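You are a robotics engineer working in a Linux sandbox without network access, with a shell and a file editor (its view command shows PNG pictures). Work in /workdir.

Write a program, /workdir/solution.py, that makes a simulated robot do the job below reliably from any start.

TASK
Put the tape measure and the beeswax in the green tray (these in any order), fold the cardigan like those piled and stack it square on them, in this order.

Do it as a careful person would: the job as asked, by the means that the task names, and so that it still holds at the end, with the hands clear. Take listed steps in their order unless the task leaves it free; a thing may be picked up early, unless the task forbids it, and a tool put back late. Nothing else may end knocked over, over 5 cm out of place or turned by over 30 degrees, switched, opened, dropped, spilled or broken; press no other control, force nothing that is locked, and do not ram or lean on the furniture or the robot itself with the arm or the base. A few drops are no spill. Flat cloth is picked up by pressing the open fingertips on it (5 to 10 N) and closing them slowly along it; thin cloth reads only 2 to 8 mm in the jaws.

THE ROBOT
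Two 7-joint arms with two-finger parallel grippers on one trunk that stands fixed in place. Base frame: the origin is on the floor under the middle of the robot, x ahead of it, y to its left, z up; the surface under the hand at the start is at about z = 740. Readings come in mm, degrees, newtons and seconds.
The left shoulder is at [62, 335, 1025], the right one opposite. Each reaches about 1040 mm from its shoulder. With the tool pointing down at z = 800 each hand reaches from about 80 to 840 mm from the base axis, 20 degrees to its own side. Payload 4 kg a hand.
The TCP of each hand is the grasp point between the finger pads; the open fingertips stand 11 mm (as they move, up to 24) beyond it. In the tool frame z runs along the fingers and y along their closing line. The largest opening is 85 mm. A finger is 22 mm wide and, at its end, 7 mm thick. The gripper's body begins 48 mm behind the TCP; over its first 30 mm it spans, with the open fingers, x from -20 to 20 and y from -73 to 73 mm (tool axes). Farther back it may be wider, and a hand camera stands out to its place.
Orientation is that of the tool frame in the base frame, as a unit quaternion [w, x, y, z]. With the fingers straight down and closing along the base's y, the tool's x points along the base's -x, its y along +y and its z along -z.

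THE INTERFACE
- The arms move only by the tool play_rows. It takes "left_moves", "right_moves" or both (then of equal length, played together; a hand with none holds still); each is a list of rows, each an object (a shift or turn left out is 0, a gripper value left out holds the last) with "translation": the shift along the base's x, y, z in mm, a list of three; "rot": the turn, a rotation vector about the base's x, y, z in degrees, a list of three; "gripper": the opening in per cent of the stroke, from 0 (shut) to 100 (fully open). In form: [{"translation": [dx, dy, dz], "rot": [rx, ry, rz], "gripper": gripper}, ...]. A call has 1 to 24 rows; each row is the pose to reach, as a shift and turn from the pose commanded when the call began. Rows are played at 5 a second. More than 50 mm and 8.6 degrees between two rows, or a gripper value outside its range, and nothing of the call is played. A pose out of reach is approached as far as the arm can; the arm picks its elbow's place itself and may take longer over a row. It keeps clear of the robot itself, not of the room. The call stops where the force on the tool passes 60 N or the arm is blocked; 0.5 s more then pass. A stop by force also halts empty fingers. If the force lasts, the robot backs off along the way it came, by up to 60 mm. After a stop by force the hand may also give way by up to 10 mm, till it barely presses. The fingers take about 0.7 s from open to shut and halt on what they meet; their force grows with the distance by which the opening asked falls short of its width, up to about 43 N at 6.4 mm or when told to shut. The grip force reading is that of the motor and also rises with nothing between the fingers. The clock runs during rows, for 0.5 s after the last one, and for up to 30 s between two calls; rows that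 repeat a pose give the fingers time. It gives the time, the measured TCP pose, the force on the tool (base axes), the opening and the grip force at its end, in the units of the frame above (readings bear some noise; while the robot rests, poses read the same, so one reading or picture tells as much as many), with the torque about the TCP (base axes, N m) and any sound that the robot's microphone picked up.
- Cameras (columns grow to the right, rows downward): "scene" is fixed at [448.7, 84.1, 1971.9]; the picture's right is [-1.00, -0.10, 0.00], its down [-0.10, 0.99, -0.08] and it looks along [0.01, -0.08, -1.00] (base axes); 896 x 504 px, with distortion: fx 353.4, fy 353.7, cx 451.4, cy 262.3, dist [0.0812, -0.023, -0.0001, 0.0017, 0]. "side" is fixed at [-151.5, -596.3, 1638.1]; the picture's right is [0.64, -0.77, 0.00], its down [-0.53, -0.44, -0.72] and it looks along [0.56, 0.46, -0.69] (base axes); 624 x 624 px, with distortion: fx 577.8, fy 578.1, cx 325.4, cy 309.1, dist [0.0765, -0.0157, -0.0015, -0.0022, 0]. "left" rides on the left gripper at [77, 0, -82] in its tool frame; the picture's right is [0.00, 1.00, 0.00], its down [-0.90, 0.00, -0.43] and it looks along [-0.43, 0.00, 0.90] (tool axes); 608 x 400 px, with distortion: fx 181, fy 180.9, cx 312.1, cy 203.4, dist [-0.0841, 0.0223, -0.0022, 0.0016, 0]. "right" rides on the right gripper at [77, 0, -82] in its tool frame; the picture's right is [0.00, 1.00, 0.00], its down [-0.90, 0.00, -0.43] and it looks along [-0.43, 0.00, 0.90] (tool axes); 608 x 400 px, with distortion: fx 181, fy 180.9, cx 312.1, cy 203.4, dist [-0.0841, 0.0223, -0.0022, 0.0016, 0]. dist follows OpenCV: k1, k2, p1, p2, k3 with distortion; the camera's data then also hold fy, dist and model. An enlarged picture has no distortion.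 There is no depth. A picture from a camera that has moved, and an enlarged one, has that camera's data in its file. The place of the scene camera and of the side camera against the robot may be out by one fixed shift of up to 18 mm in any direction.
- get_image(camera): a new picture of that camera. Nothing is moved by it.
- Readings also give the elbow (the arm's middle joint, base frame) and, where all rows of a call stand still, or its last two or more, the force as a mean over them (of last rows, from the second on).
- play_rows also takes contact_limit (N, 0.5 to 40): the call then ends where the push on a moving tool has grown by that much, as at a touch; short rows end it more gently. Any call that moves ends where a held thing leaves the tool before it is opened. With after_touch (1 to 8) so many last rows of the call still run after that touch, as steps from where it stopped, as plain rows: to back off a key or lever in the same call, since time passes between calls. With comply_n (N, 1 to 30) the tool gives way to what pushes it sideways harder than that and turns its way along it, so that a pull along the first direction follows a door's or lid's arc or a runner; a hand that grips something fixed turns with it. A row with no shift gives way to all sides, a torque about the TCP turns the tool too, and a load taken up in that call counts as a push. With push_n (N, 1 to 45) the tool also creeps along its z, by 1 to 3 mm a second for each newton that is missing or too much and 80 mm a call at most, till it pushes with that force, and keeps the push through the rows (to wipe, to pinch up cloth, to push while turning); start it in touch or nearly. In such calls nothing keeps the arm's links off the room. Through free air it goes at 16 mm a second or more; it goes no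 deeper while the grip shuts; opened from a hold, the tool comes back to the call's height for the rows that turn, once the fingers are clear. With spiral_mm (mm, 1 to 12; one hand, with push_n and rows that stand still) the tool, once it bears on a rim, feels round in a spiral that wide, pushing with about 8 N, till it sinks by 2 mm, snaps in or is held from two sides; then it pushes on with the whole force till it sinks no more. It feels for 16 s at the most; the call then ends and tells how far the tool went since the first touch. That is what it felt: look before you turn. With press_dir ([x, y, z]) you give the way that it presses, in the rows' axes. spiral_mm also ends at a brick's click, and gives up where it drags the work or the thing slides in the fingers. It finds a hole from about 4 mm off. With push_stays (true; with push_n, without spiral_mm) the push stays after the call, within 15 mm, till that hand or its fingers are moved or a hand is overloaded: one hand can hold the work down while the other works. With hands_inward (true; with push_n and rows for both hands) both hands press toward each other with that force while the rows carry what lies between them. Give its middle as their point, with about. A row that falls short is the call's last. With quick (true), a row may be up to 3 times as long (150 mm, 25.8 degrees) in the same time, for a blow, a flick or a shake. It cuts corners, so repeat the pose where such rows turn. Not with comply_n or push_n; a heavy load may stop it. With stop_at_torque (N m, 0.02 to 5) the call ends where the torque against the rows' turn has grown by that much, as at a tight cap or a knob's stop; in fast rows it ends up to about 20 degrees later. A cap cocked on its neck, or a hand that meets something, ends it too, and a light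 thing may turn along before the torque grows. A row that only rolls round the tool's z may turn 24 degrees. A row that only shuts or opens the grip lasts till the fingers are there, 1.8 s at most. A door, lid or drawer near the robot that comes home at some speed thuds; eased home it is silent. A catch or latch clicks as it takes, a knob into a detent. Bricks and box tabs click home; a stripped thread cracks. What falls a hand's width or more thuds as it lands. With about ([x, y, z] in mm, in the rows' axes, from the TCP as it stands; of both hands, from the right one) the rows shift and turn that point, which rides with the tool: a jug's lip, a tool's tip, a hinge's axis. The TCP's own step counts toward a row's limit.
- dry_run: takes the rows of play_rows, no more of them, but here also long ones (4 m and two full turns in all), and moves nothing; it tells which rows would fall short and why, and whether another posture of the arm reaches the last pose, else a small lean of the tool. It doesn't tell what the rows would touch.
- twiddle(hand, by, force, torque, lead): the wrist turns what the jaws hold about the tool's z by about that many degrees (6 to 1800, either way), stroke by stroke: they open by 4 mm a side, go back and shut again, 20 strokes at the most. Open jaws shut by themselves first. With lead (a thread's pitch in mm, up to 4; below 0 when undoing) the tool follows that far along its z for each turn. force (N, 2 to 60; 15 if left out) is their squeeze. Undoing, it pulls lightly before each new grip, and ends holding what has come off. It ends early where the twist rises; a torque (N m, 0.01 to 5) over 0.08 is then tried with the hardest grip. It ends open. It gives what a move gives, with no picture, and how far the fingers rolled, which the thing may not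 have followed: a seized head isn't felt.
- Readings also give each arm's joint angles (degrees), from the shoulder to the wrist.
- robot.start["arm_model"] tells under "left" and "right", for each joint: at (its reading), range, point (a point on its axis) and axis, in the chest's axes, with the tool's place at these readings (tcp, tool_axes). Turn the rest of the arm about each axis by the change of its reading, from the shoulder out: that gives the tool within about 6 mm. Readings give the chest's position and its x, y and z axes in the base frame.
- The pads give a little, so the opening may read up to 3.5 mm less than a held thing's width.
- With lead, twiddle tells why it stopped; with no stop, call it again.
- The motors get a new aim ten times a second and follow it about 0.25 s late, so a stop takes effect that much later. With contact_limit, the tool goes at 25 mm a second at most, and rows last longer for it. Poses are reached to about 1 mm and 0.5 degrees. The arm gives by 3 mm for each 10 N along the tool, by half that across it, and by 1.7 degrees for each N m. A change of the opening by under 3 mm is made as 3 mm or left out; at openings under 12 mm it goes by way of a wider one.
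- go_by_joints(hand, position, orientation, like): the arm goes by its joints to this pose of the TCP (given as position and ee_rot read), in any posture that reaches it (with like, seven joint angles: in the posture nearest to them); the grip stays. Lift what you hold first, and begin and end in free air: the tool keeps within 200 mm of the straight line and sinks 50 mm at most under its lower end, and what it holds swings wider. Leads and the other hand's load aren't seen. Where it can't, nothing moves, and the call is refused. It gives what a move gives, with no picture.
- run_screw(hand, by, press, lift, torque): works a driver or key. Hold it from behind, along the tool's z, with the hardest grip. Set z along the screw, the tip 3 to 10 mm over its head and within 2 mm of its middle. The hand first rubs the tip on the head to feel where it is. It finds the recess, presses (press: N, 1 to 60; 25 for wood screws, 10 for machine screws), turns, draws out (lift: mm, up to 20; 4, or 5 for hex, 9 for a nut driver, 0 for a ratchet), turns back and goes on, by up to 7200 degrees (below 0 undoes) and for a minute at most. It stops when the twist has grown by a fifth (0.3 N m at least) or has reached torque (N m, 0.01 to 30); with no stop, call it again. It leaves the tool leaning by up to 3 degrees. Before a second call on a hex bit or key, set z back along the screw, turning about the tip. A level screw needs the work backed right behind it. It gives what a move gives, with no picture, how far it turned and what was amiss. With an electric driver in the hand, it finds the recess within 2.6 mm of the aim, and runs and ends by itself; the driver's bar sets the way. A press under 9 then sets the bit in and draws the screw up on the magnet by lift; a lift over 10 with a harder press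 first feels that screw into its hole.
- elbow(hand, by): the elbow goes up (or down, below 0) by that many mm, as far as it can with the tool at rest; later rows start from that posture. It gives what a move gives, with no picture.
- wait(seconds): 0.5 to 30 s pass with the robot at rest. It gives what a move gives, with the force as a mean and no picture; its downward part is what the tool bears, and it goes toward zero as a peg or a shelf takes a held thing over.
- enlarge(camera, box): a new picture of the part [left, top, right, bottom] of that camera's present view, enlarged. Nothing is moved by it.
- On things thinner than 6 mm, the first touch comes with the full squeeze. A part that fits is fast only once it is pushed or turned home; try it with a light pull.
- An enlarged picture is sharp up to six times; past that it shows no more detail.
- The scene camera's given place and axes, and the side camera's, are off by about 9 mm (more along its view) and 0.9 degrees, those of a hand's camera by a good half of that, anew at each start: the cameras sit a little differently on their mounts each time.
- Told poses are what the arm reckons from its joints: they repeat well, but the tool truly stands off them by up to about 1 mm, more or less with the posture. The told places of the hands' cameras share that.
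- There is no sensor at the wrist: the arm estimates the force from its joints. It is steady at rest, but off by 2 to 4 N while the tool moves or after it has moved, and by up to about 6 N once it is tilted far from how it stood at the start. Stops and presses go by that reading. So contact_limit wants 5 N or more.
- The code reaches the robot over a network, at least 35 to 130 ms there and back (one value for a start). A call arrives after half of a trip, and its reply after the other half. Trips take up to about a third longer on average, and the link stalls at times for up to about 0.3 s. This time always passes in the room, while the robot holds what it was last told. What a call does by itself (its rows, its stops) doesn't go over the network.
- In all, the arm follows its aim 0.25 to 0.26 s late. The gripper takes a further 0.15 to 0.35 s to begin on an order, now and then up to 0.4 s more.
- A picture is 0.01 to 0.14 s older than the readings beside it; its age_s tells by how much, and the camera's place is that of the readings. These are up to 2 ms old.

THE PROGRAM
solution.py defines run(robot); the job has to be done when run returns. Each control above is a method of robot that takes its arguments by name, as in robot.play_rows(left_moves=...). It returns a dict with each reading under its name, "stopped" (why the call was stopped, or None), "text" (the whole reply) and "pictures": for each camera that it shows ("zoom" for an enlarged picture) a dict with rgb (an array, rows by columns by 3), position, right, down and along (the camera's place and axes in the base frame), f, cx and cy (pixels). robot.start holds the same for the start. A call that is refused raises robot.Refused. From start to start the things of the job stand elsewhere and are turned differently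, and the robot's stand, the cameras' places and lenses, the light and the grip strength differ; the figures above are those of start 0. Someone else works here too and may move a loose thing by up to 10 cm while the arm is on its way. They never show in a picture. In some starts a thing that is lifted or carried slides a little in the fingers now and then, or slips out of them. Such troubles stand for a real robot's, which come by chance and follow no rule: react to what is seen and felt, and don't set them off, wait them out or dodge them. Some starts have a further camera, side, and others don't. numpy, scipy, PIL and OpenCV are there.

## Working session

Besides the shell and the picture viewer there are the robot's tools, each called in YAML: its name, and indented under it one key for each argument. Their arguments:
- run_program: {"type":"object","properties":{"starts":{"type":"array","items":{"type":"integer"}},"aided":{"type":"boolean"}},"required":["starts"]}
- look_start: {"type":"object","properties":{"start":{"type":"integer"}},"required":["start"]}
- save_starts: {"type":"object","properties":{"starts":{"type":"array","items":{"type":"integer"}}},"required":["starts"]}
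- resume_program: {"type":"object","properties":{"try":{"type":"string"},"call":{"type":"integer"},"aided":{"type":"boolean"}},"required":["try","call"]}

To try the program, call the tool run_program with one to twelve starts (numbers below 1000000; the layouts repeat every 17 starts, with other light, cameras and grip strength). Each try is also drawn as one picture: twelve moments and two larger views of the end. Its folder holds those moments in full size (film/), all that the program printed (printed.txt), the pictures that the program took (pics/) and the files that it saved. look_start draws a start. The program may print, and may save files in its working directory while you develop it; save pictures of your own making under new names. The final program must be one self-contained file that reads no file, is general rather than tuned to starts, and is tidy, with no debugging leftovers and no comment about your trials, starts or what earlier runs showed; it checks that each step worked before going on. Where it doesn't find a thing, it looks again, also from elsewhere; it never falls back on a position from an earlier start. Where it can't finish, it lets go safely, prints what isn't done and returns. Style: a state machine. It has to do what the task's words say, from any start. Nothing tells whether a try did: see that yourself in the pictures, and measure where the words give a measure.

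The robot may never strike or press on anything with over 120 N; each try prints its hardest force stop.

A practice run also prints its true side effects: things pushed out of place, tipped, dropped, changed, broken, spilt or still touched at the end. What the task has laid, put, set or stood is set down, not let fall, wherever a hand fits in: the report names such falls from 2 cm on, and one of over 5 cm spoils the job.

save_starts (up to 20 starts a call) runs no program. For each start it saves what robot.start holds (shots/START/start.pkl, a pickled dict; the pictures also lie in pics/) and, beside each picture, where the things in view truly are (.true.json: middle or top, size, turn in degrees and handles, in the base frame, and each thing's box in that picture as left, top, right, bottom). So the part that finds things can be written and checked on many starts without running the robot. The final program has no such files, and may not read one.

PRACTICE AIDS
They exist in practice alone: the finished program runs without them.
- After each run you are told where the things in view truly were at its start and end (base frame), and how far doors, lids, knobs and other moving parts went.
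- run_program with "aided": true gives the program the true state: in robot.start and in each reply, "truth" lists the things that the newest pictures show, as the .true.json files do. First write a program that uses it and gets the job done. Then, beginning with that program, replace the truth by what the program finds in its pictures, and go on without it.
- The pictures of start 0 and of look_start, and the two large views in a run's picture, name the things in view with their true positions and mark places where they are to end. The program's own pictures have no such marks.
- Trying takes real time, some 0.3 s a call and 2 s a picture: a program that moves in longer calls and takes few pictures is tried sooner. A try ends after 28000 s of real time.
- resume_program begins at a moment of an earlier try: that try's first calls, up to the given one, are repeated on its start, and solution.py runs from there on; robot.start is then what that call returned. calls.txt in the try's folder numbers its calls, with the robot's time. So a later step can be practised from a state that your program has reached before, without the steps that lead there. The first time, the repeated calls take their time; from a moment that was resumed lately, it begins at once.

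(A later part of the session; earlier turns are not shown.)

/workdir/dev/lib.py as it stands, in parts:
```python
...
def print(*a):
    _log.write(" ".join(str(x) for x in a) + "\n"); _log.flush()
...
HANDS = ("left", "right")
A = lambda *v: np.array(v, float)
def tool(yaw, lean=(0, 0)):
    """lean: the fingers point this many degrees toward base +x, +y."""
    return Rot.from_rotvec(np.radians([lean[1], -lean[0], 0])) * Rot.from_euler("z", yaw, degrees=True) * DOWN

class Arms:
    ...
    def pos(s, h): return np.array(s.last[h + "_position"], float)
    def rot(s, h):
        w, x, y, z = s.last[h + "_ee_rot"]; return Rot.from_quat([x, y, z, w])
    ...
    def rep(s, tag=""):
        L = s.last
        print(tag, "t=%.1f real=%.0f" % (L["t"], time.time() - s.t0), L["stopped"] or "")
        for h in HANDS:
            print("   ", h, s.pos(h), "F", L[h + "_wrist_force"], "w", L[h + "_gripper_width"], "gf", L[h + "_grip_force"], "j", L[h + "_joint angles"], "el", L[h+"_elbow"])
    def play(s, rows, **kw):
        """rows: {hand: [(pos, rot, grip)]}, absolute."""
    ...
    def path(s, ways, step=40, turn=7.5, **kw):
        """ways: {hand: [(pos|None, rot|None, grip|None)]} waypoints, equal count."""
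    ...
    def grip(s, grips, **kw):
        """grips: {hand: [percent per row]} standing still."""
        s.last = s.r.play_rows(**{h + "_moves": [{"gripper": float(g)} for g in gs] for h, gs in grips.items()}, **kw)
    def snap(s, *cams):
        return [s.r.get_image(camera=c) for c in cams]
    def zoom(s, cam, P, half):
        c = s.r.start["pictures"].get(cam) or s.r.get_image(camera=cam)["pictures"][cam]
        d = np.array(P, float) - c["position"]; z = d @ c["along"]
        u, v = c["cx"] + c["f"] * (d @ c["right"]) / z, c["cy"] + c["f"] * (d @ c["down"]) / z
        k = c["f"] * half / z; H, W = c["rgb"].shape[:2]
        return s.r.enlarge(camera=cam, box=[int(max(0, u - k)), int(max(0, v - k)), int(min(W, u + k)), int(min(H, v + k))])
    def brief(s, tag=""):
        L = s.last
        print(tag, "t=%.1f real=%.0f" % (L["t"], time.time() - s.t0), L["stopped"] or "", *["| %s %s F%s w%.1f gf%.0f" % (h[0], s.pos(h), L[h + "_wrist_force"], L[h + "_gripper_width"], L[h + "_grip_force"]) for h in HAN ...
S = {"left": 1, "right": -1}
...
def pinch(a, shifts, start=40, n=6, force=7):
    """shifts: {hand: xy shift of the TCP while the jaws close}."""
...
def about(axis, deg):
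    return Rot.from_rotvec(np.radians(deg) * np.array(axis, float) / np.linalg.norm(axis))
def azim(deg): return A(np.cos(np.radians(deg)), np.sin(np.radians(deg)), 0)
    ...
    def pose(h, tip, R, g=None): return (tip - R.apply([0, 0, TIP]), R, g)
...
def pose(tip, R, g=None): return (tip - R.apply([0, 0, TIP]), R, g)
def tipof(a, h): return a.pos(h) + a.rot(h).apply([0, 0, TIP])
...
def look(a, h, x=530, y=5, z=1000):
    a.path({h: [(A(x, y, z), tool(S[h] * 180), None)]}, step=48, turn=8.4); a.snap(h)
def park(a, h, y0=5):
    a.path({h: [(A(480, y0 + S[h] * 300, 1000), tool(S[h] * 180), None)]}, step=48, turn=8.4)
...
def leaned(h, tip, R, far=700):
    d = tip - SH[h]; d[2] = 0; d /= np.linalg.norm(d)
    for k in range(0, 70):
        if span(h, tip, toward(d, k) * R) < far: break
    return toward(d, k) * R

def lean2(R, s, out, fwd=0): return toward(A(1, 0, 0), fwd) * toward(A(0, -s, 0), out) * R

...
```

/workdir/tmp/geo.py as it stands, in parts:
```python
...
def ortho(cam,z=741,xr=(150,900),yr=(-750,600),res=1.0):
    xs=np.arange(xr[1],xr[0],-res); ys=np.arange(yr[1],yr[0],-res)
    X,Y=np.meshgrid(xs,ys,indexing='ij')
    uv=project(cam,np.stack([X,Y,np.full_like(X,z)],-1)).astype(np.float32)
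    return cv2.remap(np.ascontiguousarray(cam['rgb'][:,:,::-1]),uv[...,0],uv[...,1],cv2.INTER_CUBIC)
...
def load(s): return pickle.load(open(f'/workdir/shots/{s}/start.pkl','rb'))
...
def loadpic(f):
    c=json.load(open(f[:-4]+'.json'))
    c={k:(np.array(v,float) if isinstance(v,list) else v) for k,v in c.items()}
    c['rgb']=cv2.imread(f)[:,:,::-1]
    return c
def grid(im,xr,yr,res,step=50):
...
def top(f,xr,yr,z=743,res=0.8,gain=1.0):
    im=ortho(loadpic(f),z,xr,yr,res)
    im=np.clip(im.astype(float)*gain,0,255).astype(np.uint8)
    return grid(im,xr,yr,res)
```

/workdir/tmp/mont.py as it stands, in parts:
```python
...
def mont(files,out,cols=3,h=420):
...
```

View /workdir/tmp/a.png

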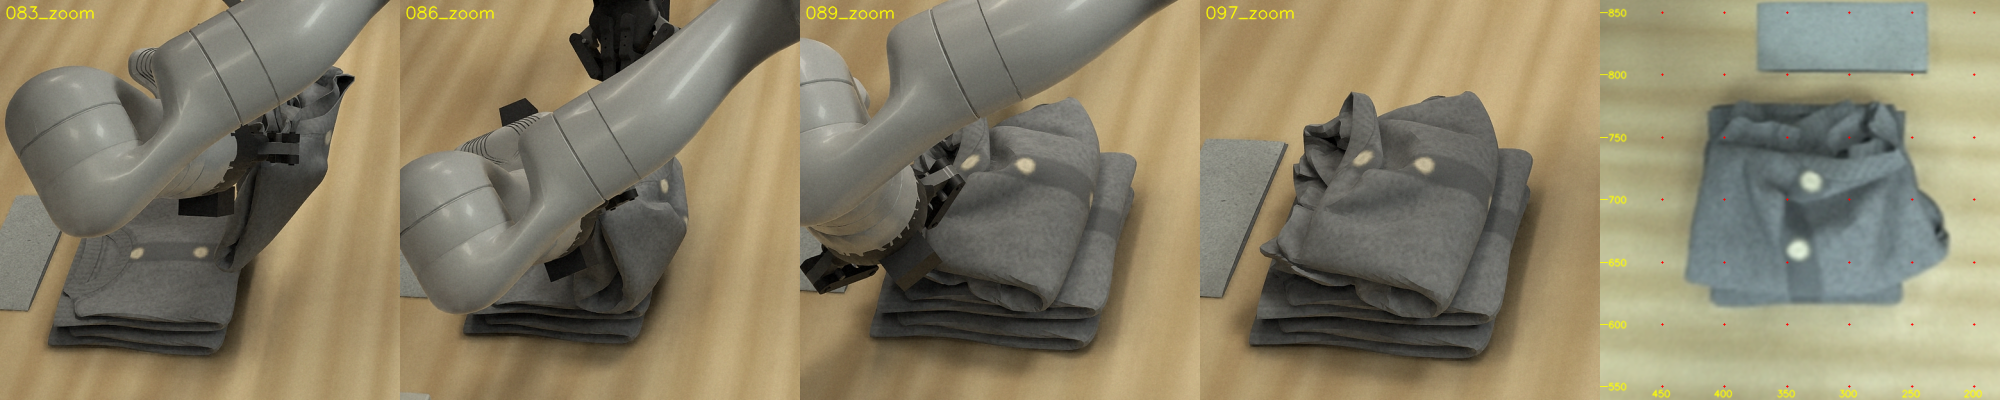

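```bash
cd /workdir; cat >> dev/lib.py <<'E'
def neckfold(a, xg, yc, w, drag, length, slope=25, side=20, opening=50, pitch=35, endz=16, cap=5, top=0.8):
    """length: from the grip to the hem."""
    P, n = {}, {}
    def Rt(h, phi, pit):
        s = S[h]
        R0 = about(azim(-s * slope), -s * (side - cap * np.sin(np.radians(phi)))) * tool(s * (90 - slope))
        return about([0, 1, 0], phi) * about(azim(90 - s * slope), pit - phi) * R0
    for h in HANDS:
        n[h] = azim(180 - S[h] * slope); P[h] = A(xg, yc + S[h] * w, 744)
    a.path({h: [pose(P[h] + A(0, S[h] * 30, 100), Rt(h, 0, 0), opening), pose(P[h] + A(0, 0, 8), Rt(h, 0, 0))] for h in HANDS}, step=48, turn=8.4); a.rep("above")
    pinch(a, {h: -opening * 0.38 * n[h] for h in HANDS}, start=opening); a.brief("shut")
    tips = {h: tipof(a, h) for h in HANDS}
    x0 = tips["left"][0] - drag; xe = x0 + length; L = (xe - x0) / 2
    def W(h, t, z, pit): return pose(A(x0 + (xe - x0) * t, tips[h][1], 742 + z), Rt(h, 180 * t, pit))
    a.path({h: [pose(tips[h] + A(-20, 0, 15), Rt(h, 0, 0)), W(h, 0, 20, 0), W(h, 0.1, 0.3 * L, 0), W(h, 0.25, 0.55 * L, 0), W(h, 0.42, top * L, 5), W(h, 0.6, top * L, 10)] for h in HANDS}, step=30); a.rep("mid")
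    a.zoom("side", A(520, yc, 820), 200)
    a.path({h: [W(h, 0.8, 0.5 * L, 25), W(h, 0.93, 0.28 * L, pitch), W(h, 1, endz, pitch)] for h in HANDS}, step=25); a.rep("laid")
    a.zoom("side", A(540, yc, 780), 160)
    a.grip({h: [25] for h in HANDS})
    a.path({h: [(a.pos(h) + A(25, S[h] * 10, 12), None, None), (a.pos(h) + A(15, S[h] * 30, 70), None, None), (A(500, yc + S[h] * (100 if h == "left" else 250), 950), tool(S[h] * 130), None)] for h in HANDS}, step=48, turn=8.4); a.rep("away")
def carry3(a, xg, yc, w, pile, slope=20, side=22, opening=55, hang=140, zt=791, near=-92, end=55, lead=-5, endz=14):
    P, n, R0 = {}, {}, {}
    for h in HANDS:
        s = S[h]; n[h] = azim(s * slope); P[h] = A(xg, yc + s * w, 744)
        R0[h] = about(n[h], -s * side) * tool(s * (90 + slope))
    a.path({h: [pose(P[h] + A(0, S[h] * 30, 100), R0[h], opening), pose(P[h] + A(0, 0, 12), R0[h])] for h in HANDS}, step=48, turn=8.4); a.rep("above")
    pinch(a, {h: -opening * 0.38 * n[h] for h in HANDS}, start=opening); a.brief("shut")
    tips = {h: tipof(a, h) for h in HANDS}
    w = (tips["left"][1] - tips["right"][1]) / 2
    a.path({h: [pose(tips[h] + A(-10, 0, 40), R0[h]), pose(tips[h] + A(-90, 0, 140), R0[h]), pose(tips[h] + A(-90, 0, hang + 80), R0[h])] for h in HANDS}, step=30); a.brief("up")
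    def W(h, x, z):
        t = A(pile[0] + x, pile[1] + S[h] * w, zt + z)
        return pose(t, leaned(h, t, R0[h]))
    a.path({h: [W(h, near - lead, hang + 30), (None, None, None)] for h in HANDS}, step=35); a.rep("over")
    a.zoom("side", A(640, 333, 860), 200)
    a.path({h: [W(h, near - lead + 10, hang), W(h, near + 75, hang - 55)] for h in HANDS}, step=20)
    a.zoom("side", A(660, 333, 840), 200)
    a.path({h: [W(h, end - 20, endz + 22), W(h, end, endz)] for h in HANDS}, step=20); a.rep("laid")
    a.zoom("side", A(700, 333, 800), 160)
    a.play({h: [(a.pos(h) + n[h] * opening * 0.38 * k / 5, a.rot(h), opening * k / 5) for k in (1, 2, 3, 4, 5, 5)] for h in HANDS})
    a.path({h: [(a.pos(h) + A(0, S[h] * 10, 40), None, None), (a.pos(h) + A(-30, S[h] * 40, 100), None, None)] for h in HANDS}, step=48, turn=8.4)
    a.path({"left": [(A(640, 333, 1040), tool(180), None)], "right": [(A(480, -100, 1000), tool(-150), None)]}, step=48, turn=8.4); a.snap("left")
    park(a, "left", -100); a.zoom("side", A(690, 333, 800), 150)
E
cat > dev/e10.py <<'E'
def run(robot):
    a = Arms(robot)
    a.path({h: [(A(470, 5 + S[h] * 180, 930), lean2(tool(S[h] * 90), S[h], 15), None)] for h in HANDS}, step=48, turn=8.4)
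    neckfold(a, 437, 7, 76, 150, 290)
    look(a, "left", x=480, y=40, z=950); a.zoom("side", A(520, 5, 760), 150)
    a.path({h: [(A(540, 5 + S[h] * 180, 930), lean2(tool(S[h] * 120), S[h], 15), None)] for h in HANDS}, step=48, turn=8.4)
    carry3(a, 608, 7, 72, (690, 333))
E
cat dev/lib.py dev/e10.py > solution.py
```

```text
(no output)
```

resume_program:
  try: "008_start4"
  call: 43

```text
start 4: the program ran to its end; ended at 140 s after 35 calls; force stops 0; side effects: none; picture: runs/012_start4/film.png
truly, at the start (base frame, mm): tape measure middle [373.0, -330.0, 751.0], turned 28.0 degrees; green tray top [674.0, -358.0, 745.0], turned 12.0 degrees; beeswax middle [370.0, -221.0, 750.0], turned 85.0 degrees; grey cardigan middle [524.0, 10.0, 742.0], its own corners (two of the hem, then the upper outer ends) [[428.0, 365.0, 746.0], [418.0, -342.0, 746.0], [663.0, -156.0, 741.0], [668.0, 172.0, 741.0]], the middle of its top edge [707.0, 8.0, 742.0], 100% lying open; folded cardigan middle [690.0, 333.0, 778.0], turned -89.0 degrees; folded cardigan middle [696.0, 341.0, 753.0], turned -91.0 degrees; green tray middle [674.0, -358.0, 752.0], turned 12.0 degrees
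truly, at the end (base frame, mm): tape measure middle [373.0, -330.0, 751.0], turned 28.0 degrees; green tray top [674.0, -358.0, 745.0], turned 12.0 degrees; beeswax middle [370.0, -221.0, 750.0], turned 85.0 degrees; grey cardigan middle [670.0, 329.0, 810.0], its own corners (two of the hem, then the upper outer ends) [[668.0, 349.0, 817.0], [688.0, 311.0, 813.0], [730.0, 305.0, 811.0], [702.0, 362.0, 820.0]], the middle of its top edge [727.0, 350.0, 803.0], 20% lying open; folded cardigan middle [690.0, 333.0, 778.0], turned -89.0 degrees; folded cardigan middle [696.0, 341.0, 753.0], turned -91.0 degrees; green tray middle [674.0, -358.0, 752.0], turned 12.0 degrees
```

```bash
cd /workdir/tmp; cat ../runs/012_start4/log.txt | cut -c1-200; python3 -c "
from geo import *; from mont import mont
fs=sorted(glob.glob('../runs/012_start4/pics/*.png'))
z=[f for f in fs if 'zoom' in f]; l=[f for f in fs if 'left' in f][-2:]
mont(z[:3]+[top(l[0],(370,690),(-150,170),z=760,res=0.7,gain=1.2)]+z[3:]+[top(l[1],(540,860),(180,500),z=805,res=0.7,gain=1.2)],'a.png',5,390)"
```

```text
above t=97.7 real=9 
    left [439.9  89.2 772.2] F [-2.0, 0.9, 0.9] w 42.7 gf 0.2 j [22.7, 43.1, 6.3, 106.1, -39.5, 40.8, 129.6] el [328.2, 223.9, 1332.0]
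    right [439.  -75.7 772.5] F [-0.3, -1.5, -0.7] w 42.7 gf 0.1 j [12.2, 44.2, -12.3, 105.0, -20.3, 34.6, 110.9] el [347.0, -274.1, 1326.9]
shut t=100.2 real=32  | l [456.1  79.6 769.2] F[-3.5, 2.1, 7.2] w2.4 gf22 | r [455.6 -64.7 769.5] F[-3.0, -3.4, 7.1] w5.3 gf3
mid t=103.8 real=76 
    left [479.   86.  870.8] F [-3.3, 1.4, -0.1] w 2.4 gf 22.2 j [5.9, 38.5, 0.5, 103.7, -52.5, 55.3, 114.9] el [321.1, 308.0, 1353.9]
    right [479.3 -72.5 870.2] F [-0.2, 0.0, -0.4] w 3.6 gf 29.4 j [-9.4, 42.1, -25.3, 102.5, -36.2, 44.2, 100.7] el [334.9, -382.0, 1339.0]
laid t=106.4 real=103 
    left [600.8  85.2 775.7] F [-2.8, 2.4, 0.7] w 2.4 gf 23.2 j [10.9, 67.6, 10.3, 56.0, -44.5, 82.4, 70.2] el [443.0, 261.8, 1183.9]
    right [599.8 -70.  775.2] F [-1.6, -0.8, 1.4] w 3.6 gf 30.1 j [4.7, 68.2, -8.9, 54.9, -28.3, 76.3, 60.8] el [449.2, -302.9, 1181.9]
away t=110.9 real=124 
    left [500.  107.1 949.7] F [1.8, 0.0, 0.2] w 21.1 gf 0.0 j [45.4, 31.0, 30.0, 86.5, -16.5, 66.6, 37.3] el [218.0, 178.0, 1384.1]
    right [ 501.3 -242.6  950.5] F [-1.1, -0.4, -1.2] w 21.6 gf 0.0 j [16.3, 24.1, 7.7, 94.2, -3.7, 61.8, 42.5] el [227.0, -287.0, 1408.0]
above t=117.6 real=135 
    left [604.7  86.4 776.1] F [-0.6, 1.2, 0.5] w 47.3 gf 0.0 j [20.6, 49.1, 9.7, 90.1, -45.0, 37.0, 91.0] el [360.0, 223.0, 1299.1]
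    right [604.4 -72.9 775.7] F [0.8, -2.3, 0.3] w 46.3 gf 0.0 j [10.8, 49.9, -9.1, 89.3, -22.0, 29.7, 72.3] el [377.2, -275.1, 1297.1]
shut t=120.2 real=161  | l [586.4  76.6 769.1] F[-1.2, 2.1, 5.1] w1.9 gf24 | r [588.6 -62.  772.5] F[3.4, -2.4, 5.4] w4.3 gf30
up t=122.8 real=183  | l [495.7  76.7 987.7] F[-1.8, 0.9, 0.3] w1.9 gf24 | r [496.3 -62.  987.5] F[-0.9, -0.9, -0.6] w4.3 gf30
over t=126.4 real=210 
    left [600.7 402.  980.7] F [-0.7, 0.0, 0.6] w 1.9 gf 24.5 j [-7.1, 35.0, 22.7, 76.1, -35.8, 76.7, 106.0] el [301.0, 365.8, 1368.0]
    right [599.2 261.9 980.3] F [-0.7, -0.6, -1.5] w 4.3 gf 29.8 j [43.3, 54.5, -1.2, 39.1, -10.7, 59.0, 30.2] el [312.9, -99.1, 1269.0]
laid t=131.3 real=263 
    left [741.8 402.7 825.5] F [-1.4, 1.3, 0.8] w 1.9 gf 24.5 j [-9.1, 62.7, 19.5, 48.5, -41.2, 74.2, 101.5] el [429.0, 395.0, 1215.8]
    right [737.3 259.2 823.8] F [-1.5, 0.1, 2.4] w 4.3 gf 29.7 j [33.6, 73.0, -9.3, 35.8, -13.6, 32.6, 48.0] el [398.1, -111.9, 1148.9]
```

View /workdir/tmp/a.png

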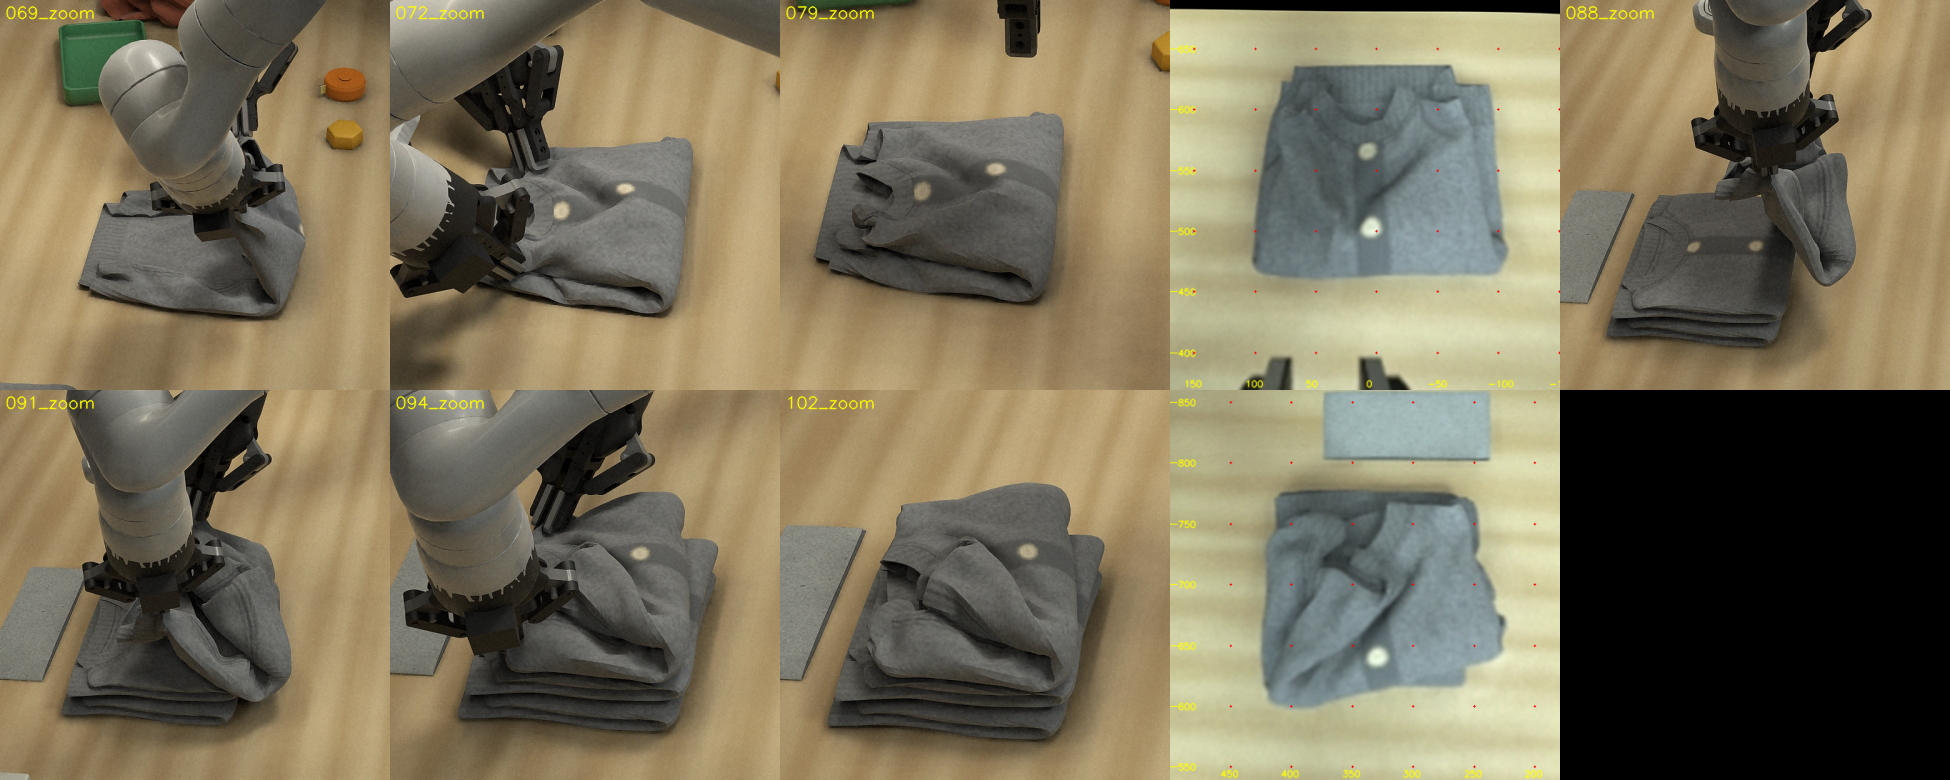

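```bash
cd /workdir; python3 - <<'E'
s=open('dev/lib.py').read()
s=s.replace("def W(h, t, z, pit): return pose(A(x0 + (xe - x0) * t, tips[h][1], 742 + z), Rt(h, 180 * t, pit))","def W(h, t, z, pit): return pose(A(x0 + (xe - x0) * t, tips[h][1] + S[h] * 5, 742 + z), Rt(h, 180 * t, pit))")
s=s.replace("""    w = (tips["left"][1] - tips["right"][1]) / 2
    a.path({h: [pose(tips[h] + A(-10, 0, 40), R0[h])""","""    w = (tips["left"][1] - tips["right"][1]) / 2 + 3
    a.path({h: [pose(tips[h] + A(-10, 0, 40), R0[h])""")
open('dev/lib.py','w').write(s)
E
cat > dev/e10.py <<'E'
def run(robot):
    a = Arms(robot)
    a.path({h: [(A(470, 5 + S[h] * 180, 930), lean2(tool(S[h] * 90), S[h], 15), None)] for h in HANDS}, step=48, turn=8.4)
    neckfold(a, 437, 7, 76, 160, 330, top=0.9)
    look(a, "left", x=490, y=40, z=950); a.zoom("side", A(540, 5, 760), 150)
    a.path({h: [(A(540, 5 + S[h] * 180, 930), lean2(tool(S[h] * 120), S[h], 15), None)] for h in HANDS}, step=48, turn=8.4)
    carry3(a, 616, 7, 68, (690, 333), slope=12, opening=64, hang=135, end=52, lead=-15)
E
cat dev/lib.py dev/e10.py > solution.py
cat > tmp/fin.py <<'E'
import sys
from geo import *; from mont import mont
fs=sorted(glob.glob(f'../runs/{sys.argv[1]}/pics/*.png'))
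z=[f for f in fs if 'zoom' in f][-7:]; l=[f for f in fs if 'left' in f][-2:]
mont(z[:3]+[top(l[0],(400,720),(-150,170),z=760,res=0.7,gain=1.2)]+z[3:]+[top(l[1],(540,860),(180,500),z=805,res=0.7,gain=1.2)],'a.png',5,390)
E
```

```text
(no output)
```

resume_program:
  try: "008_start4"
  call: 43

```text
start 4: the program ran to its end; ended at 140 s after 35 calls; force stops 0; side effects: none; picture: runs/013_start4/film.png
truly, at the start (base frame, mm): tape measure middle [373.0, -330.0, 751.0], turned 28.0 degrees; green tray top [674.0, -358.0, 745.0], turned 12.0 degrees; beeswax middle [370.0, -221.0, 750.0], turned 85.0 degrees; grey cardigan middle [524.0, 10.0, 742.0], its own corners (two of the hem, then the upper outer ends) [[428.0, 365.0, 746.0], [418.0, -342.0, 746.0], [663.0, -156.0, 741.0], [668.0, 172.0, 741.0]], the middle of its top edge [707.0, 8.0, 742.0], 100% lying open; folded cardigan middle [690.0, 333.0, 778.0], turned -89.0 degrees; folded cardigan middle [696.0, 341.0, 753.0], turned -91.0 degrees; green tray middle [674.0, -358.0, 752.0], turned 12.0 degrees
truly, at the end (base frame, mm): tape measure middle [373.0, -330.0, 751.0], turned 28.0 degrees; green tray top [674.0, -358.0, 745.0], turned 12.0 degrees; beeswax middle [370.0, -221.0, 750.0], turned 85.0 degrees; grey cardigan middle [641.0, 301.0, 788.0], its own corners (two of the hem, then the upper outer ends) [[560.0, 295.0, 749.0], [715.0, 300.0, 799.0], [746.0, 300.0, 801.0], [736.0, 357.0, 792.0]], the middle of its top edge [767.0, 328.0, 793.0], 31% lying open; folded cardigan middle [690.0, 333.0, 778.0], turned -89.0 degrees; folded cardigan middle [696.0, 341.0, 753.0], turned -91.0 degrees; green tray middle [674.0, -358.0, 752.0], turned 12.0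 degrees
```

```bash
cd /workdir/tmp; grep -E "shut|MISS|STOP" ../runs/013_start4/log.txt | cut -c1-200; python3 fin.py 013_start4
```

```text
shut t=100.2 real=39  | l [455.8  79.6 769.1] F[-3.1, 2.2, 6.9] w2.4 gf25 | r [456.2 -64.8 769.6] F[-3.1, -2.6, 6.9] w5.3 gf3
shut t=120.7 real=231  | l [591.5  75.8 771.8] F[-0.3, 2.0, 4.9] w4.3 gf30 | r [593.3 -60.3 774.1] F[2.8, -1.8, 7.1] w6.5 gf16
```

View /workdir/tmp/a.png

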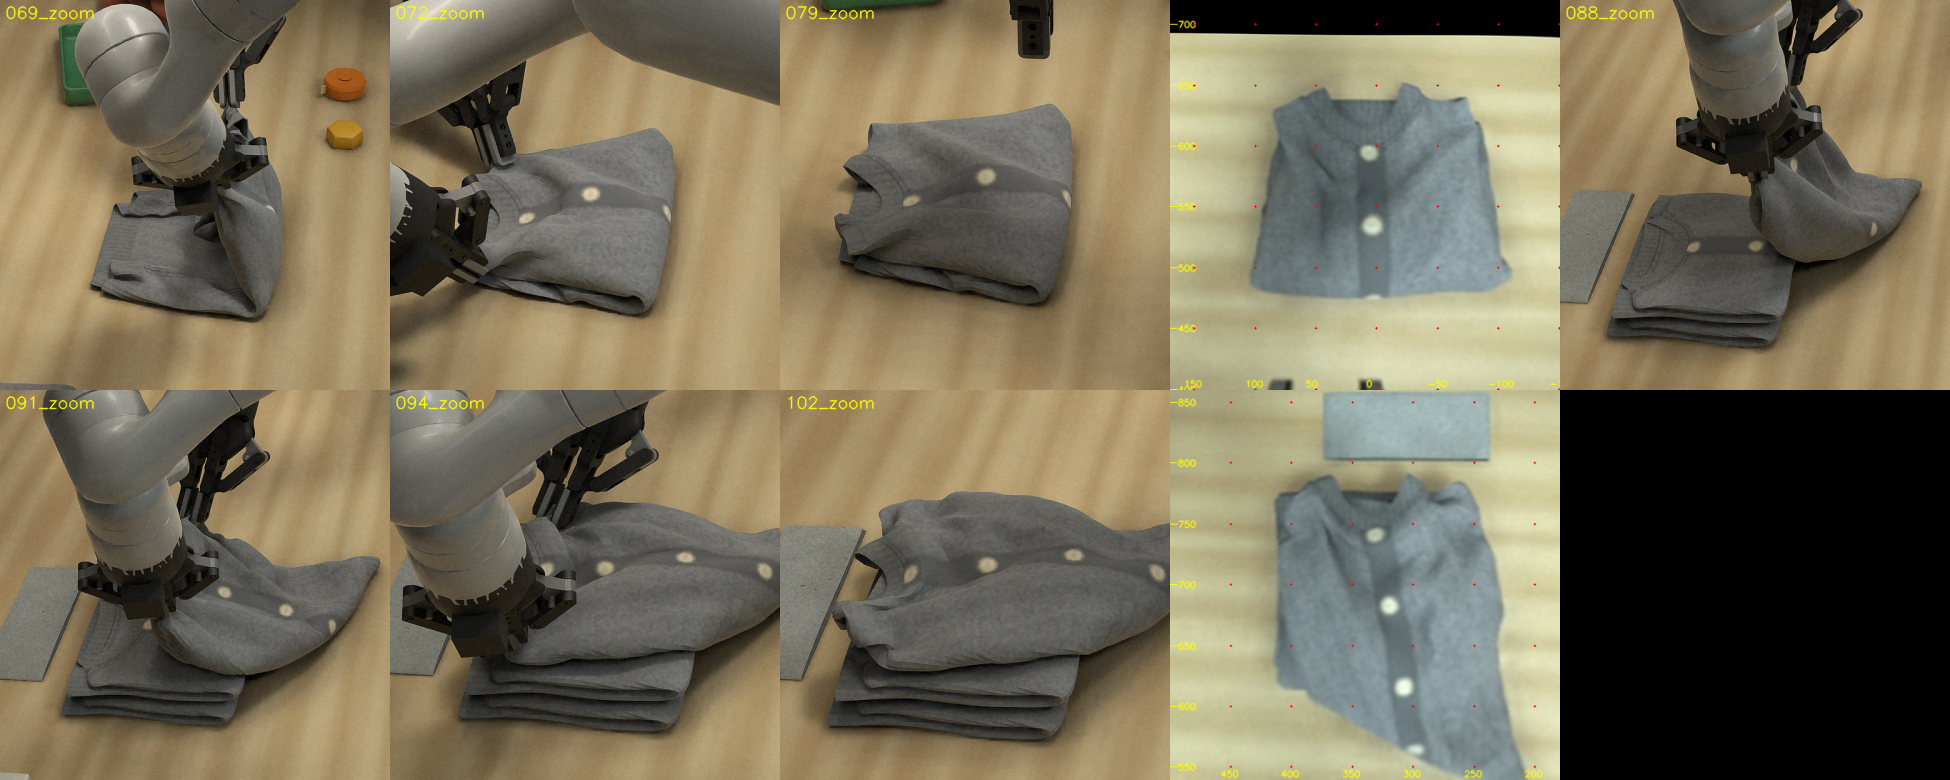

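```bash
cd /workdir/tmp; python3 -c "
import json,glob
for s in (4,2,16):
  f=glob.glob(f'/workdir/shots/{s}/pics/*scene.true.json')[0]
  for t in json.load(open(f))['things']:
    if 'card' in t['name'] or 'band' in t['name'] or s==4: print(s,t)
" | cut -c1-520
python3 -c "
from geo import *; from mont import mont
ims=[top('../runs/006_start4/pics/012_left.png',(540,800),(200,480),z=791,res=0.5,gain=1.3)]
c=loadpic('../runs/006_start4/pics/000_side.png'); ims.append(grid(ortho(c,791,(540,840),(190,480),0.5),(540,840),(190,480),0.5))
c=loadpic('../runs/006_start4/pics/000_scene.png'); ims.append(grid(ortho(c,791,(540,840),(190,480),0.5),(540,840),(190,480),0.5))
mont(ims,'a.png',3,560)"
```

```text
4 {'name': 'tape measure', 'centre': [373.0, -330.0, 751.0], 'size': [52.0, 52.0, 22.0], 'yaw': 28.0, 'tilt': 0, 'foot_top_z': [740.0, 761.0], 'box': [586, 227, 612, 248]}
4 {'name': 'green tray', 'top': [674.0, -358.0, 745.0], 'size': [98.0, 148.0], 'yaw': 12.0}
4 {'name': 'beeswax', 'centre': [370.0, -221.0, 750.0], 'size': [38.0, 44.0, 20.0], 'yaw': 85.0, 'tilt': 0, 'foot_top_z': [740.0, 760.0], 'box': [557, 255, 576, 271]}
4 {'name': 'grey cardigan', 'centre': [524.0, 10.0, 742.0], 'corners': [[428.0, 365.0, 742.0], [418.0, -342.0, 742.0], [605.0, -238.0, 741.0], [612.0, 255.0, 741.0]], 'top_z': 750.0, 'own_corners': [[428.0, 365.0, 746.0], [418.0, -342.0, 746.0], [663.0, -156.0, 741.0], [668.0, 172.0, 741.0]], 'lies_open': 1.0, 'neck': [707.0, 8.0, 742.0], 'box': [356, 186, 593, 363]}
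4 {'name': 'folded cardigan', 'centre': [690.0, 333.0, 778.0], 'size': [184.0, 183.0, 26.0], 'yaw': -89.0, 'tilt': 0, 'foot_top_z': [766.0, 791.0], 'box': [249, 240, 332, 315]}
4 {'name': 'folded cardigan', 'centre': [696.0, 341.0, 753.0], 'size': [184.0, 183.0, 26.0], 'yaw': -91.0, 'tilt': 0, 'foot_top_z': [739.0, 767.0]}
4 {'name': 'green tray', 'centre': [674.0, -358.0, 752.0], 'size': [110.0, 160.0, 25.0], 'yaw': 12.0, 'tilt': 0, 'foot_top_z': [740.0, 765.0], 'box': [499, 103, 560, 174]}
2 {'name': 'grey cardigan', 'centre': [624.0, 60.0, 742.0], 'corners': [[499.0, 406.0, 742.0], [547.0, -300.0, 742.0], [725.0, -181.0, 741.0], [692.0, 312.0, 741.0]], 'top_z': 750.0, 'own_corners': [[499.0, 405.0, 746.0], [547.0, -299.0, 746.0], [776.0, -95.0, 741.0], [754.0, 233.0, 741.0]], 'lies_open': 1.0, 'neck': [807.0, 72.0, 742.0], 'box': [378, 119, 495, 345]}
16 {'name': 'grey cardigan', 'centre': [588.0, -39.0, 743.0], 'corners': [[480.0, 197.0, 743.0], [529.0, -293.0, 743.0], [692.0, -404.0, 766.0], [649.0, 324.0, 742.0]], 'top_z': 772.0, 'own_corners': [[711.0, -375.0, 750.0], [653.0, 320.0, 745.0], [431.0, 110.0, 741.0], [464.0, -217.0, 741.0]], 'lies_open': 1.0, 'neck': [406.0, -58.0, 742.0], 'box': [410, 187, 541, 430]}
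16 {'name': 'folded cardigan', 'centre': [740.0, 283.0, 778.0], 'size': [184.0, 183.0, 26.0], 'yaw': -89.0, 'tilt': 0, 'foot_top_z': [766.0, 791.0], 'box': [517, 180, 583, 246]}
16 {'name': 'folded cardigan', 'centre': [746.0, 291.0, 753.0], 'size': [184.0, 183.0, 26.0], 'yaw': -91.0, 'tilt': 0, 'foot_top_z': [739.0, 767.0], 'box': [533, 198, 583, 248]}
```

View /workdir/tmp/a.png

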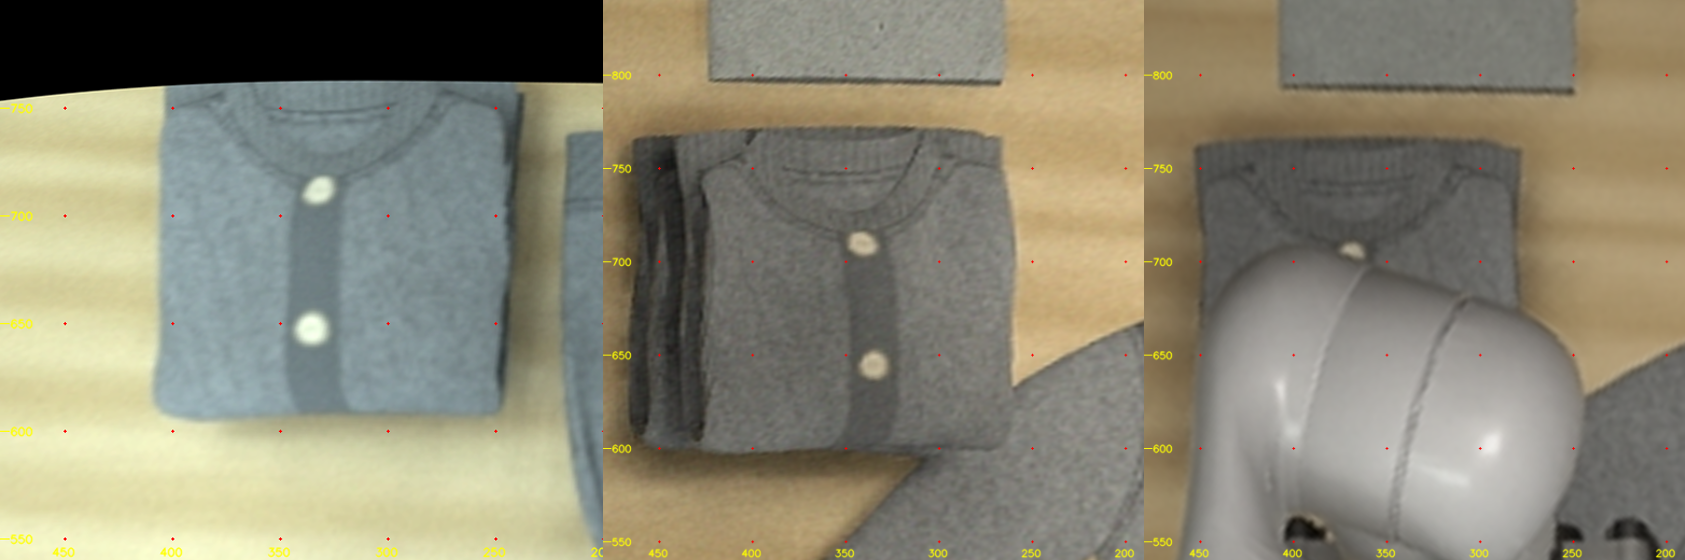

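save_starts:
  starts: [17,18,19,20,21,22,23,24,25,26,27,28,29,30,31,32,33]

```text
shots/17: start.pkl, pics/000_scene.true.json, pics/000_right.true.json, pics/000_left.true.json, pics/000_side.true.json
shots/18: start.pkl, pics/000_scene.true.json, pics/000_right.true.json, pics/000_left.true.json, pics/000_side.true.json
shots/19: start.pkl, pics/000_scene.true.json, pics/000_right.true.json, pics/000_left.true.json, pics/000_side.true.json
shots/20: start.pkl, pics/000_scene.true.json, pics/000_right.true.json, pics/000_left.true.json, pics/000_side.true.json
shots/21: start.pkl, pics/000_scene.true.json, pics/000_right.true.json, pics/000_left.true.json, pics/000_side.true.json
shots/22: start.pkl, pics/000_scene.true.json, pics/000_right.true.json, pics/000_left.true.json, pics/000_side.true.json
shots/23: start.pkl, pics/000_scene.true.json, pics/000_right.true.json, pics/000_left.true.json, pics/000_side.true.json
shots/24: start.pkl, pics/000_scene.true.json, pics/000_right.true.json, pics/000_left.true.json, pics/000_side.true.json
shots/25: start.pkl, pics/000_scene.true.json, pics/000_right.true.json, pics/000_left.true.json, pics/000_side.true.json
shots/26: start.pkl, pics/000_scene.true.json, pics/000_right.true.json, pics/000_left.true.json, pics/000_side.true.json
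shots/27: start.pkl, pics/000_scene.true.json, pics/000_right.true.json, pics/000_left.true.json, pics/000_side.true.json
shots/28: start.pkl, pics/000_scene.true.json, pics/000_right.true.json, pics/000_left.true.json, pics/000_side.true.json
shots/29: start.pkl, pics/000_scene.true.json, pics/000_right.true.json, pics/000_left.true.json, pics/000_side.true.json
shots/30: start.pkl, pics/000_scene.true.json, pics/000_right.true.json, pics/000_left.true.json, pics/000_side.true.json
shots/31: start.pkl, pics/000_scene.true.json, pics/000_right.true.json, pics/000_left.true.json, pics/000_side.true.json
shots/32: start.pkl, pics/000_scene.true.json, pics/000_right.true.json, pics/000_left.true.json, pics/000_side.true.json
shots/33: start.pkl, pics/000_scene.true.json, pics/000_right.true.json, pics/000_left.true.json, pics/000_side.true.json
```

```bash
cd /workdir/tmp; cat > col.py <<'E'
from geo import *
import matplotlib
E
python3 -c "
from geo import *; from mont import mont
ims=[]
for s in range(17,34):
    st=load(s); ims.append(np.ascontiguousarray(st['pictures']['right']['rgb'][:,:,::-1]))
ims.append(np.ascontiguousarray(load(33)['pictures']['left']['rgb'][:,:,::-1]))
mont(ims,'a.png',5,250)
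for s in range(17):
    T={}
    for f in glob.glob(f'/workdir/shots/{s}/pics/*.true.json'):
        for t in json.load(open(f))['things']:
            if 'centre' in t and not (t['name']=='folded cardigan' and t['centre'][2]<770): T[t['name']]=t
    st=load(s)
    print(s,*[(k[:4],[int(v) for v in T[k]['centre'][:2]],int(T[k].get('yaw',0))) for k in ('tape measure','beeswax','green tray','folded cardigan','grey cardigan') if k in T], np.round(st['left_position']), np.round(st['right_position']))
print(st['arm_model']['left'])
"
```

```text
0 ('tape', [284, -422], 179) ('bees', [345, -347], 96) ('gree', [611, -452], 8) ('fold', [640, 234], -89) ('grey', [474, -90], 0) [ 454.   71. 1057.] [ 465. -282. 1077.]
1 ('tape', [382, -326], 42) ('bees', [390, -212], 82) ('gree', [655, -370], 2) ('fold', [690, 334], -89) ('grey', [524, 10], 0) [ 476.  263. 1028.] [ 524. -142. 1031.]
2 ('tape', [485, -254], -30) ('bees', [473, -162], 96) ('grey', [624, 60], 0) [ 416.  197. 1099.] [ 442. -131. 1060.]
3 ('tape', [438, -428], -63) ('bees', [446, -312], 94) ('gree', [734, -451], -16) ('grey', [574, -90], 0) [ 434.  153. 1105.] [ 481. -254. 1009.]
4 ('tape', [373, -330], 28) ('bees', [370, -221], 85) ('gree', [674, -358], 12) ('fold', [690, 333], -89) ('grey', [524, 10], 0) [ 485.  245. 1049.] [ 504. -203. 1049.]
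5 ('tape', [419, -336], 21) ('bees', [409, -220], 109) ('fold', [740, 328], -86) ('grey', [574, 9], 0) [ 490.  236. 1007.] [ 434. -151. 1088.]
6 ('tape', [460, -409], 83) ('bees', [479, -309], 96) ('grey', [624, -90], 0) [ 436.  148. 1048.] [ 447. -310. 1080.]
7 ('tape', [331, -291], -13) ('bees', [395, -208], 93) ('gree', [672, -317], -4) ('fold', [690, 334], -89) ('grey', [524, 11], 0) [ 418.  191. 1088.] [ 505. -201. 1026.]
8 ('tape', [439, -356], 49) ('bees', [425, -278], 72) ('gree', [715, -420], 7) ('grey', [574, -40], 0) [ 433.  155. 1100.] [ 482. -251. 1040.]
9 ('tape', [318, -263], -141) ('bees', [348, -162], 73) ('gree', [617, -298], -15) ('fold', [645, 391], -87) ('grey', [474, 60], 0) [ 480.  255. 1042.] [ 448. -101. 1064.]
10 ('tape', [316, -454], -130) ('bees', [313, -378], 88) ('gree', [632, -516], 9) ('fold', [640, 184], -89) ('grey', [474, -140], 0) [ 375.   25. 1008.] [ 478. -383. 1107.]
11 ('tape', [409, -470], 73) ('bees', [453, -372], 89) ('fold', [740, 184], -89) ('grey', [574, -140], 0) [ 536.   90. 1003.] [ 444. -314. 1077.]
12 ('tape', [386, -411], 7) ('bees', [432, -306], 85) ('gree', [725, -448], 2) ('fold', [743, 240], -87) ('grey', [574, -90], 0) [ 446.  112. 1071.] [ 449. -306. 1068.]
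13 ('tape', [392, -325], 84) ('bees', [405, -225], 77) ('gree', [684, -369], -6) ('fold', [690, 334], -89) ('grey', [524, 10], 0) [ 417.  192. 1094.] [ 533. -237. 1003.]
14 ('tape', [262, -289], 122) ('bees', [354, -199], 79) ('gree', [635, -297], 20) ('fold', [640, 383], -89) ('grey', [474, 60], 0) [ 469.  275. 1046.] [ 438. -142. 1091.]
15 ('tape', [351, -333], 62) ('bees', [394, -223], 106) ('fold', [690, 334], -89) ('grey', [524, 10], 0) [ 487.  241. 1059.] [ 438. -139. 1076.]
16 ('tape', [406, -394], -60) ('bees', [444, -271], 108) ('fold', [740, 283], -89) ('grey', [588, -39], 0) [ 503.  205. 1007.] [ 405. -217. 1096.]
{'at': [-22.49, 38.9, -69.33, 83.87, 36.43, 82.12, 132.56], 'range': [[-175.0, 175.0], [-126.0, 126.0], [-175.0, 175.0], [2.0, 145.0], [-175.0, 175.0], [-117.0, 117.0], [-175.0, 175.0]], 'point': [[60.0, 330.0, -128.4], [57.9, 335.0, 0.0], [177.6, 391.4, 163.7], [296.2, 438.1, 331.2], [432.5, 282.2, 306.3], [503.3, 204.8, 291.8], [503.3, 204.8, 124.3]], 'axis': [[0.0, 0.0, -1.0], [-0.3825, 0.9239, 0.0], [0.5802, 0.2402, 0.7782], [0.5377, 0.6046, -0.5876], [0.6702, -0.7294, -0.1372], [0.7364, 0.6765, 0.0007], [0.0004, 0.0006, -1.0]], 'slides': [False, False, False, False, False, False, False], 'tcp': [503.3, 204.9, -17.7], 'tool_axes': [[-1.0, -0.0003, -0.0004], [-0.0003, 1.0, 0.0006], [0.0004, 0.0006, -1.0]]}
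```

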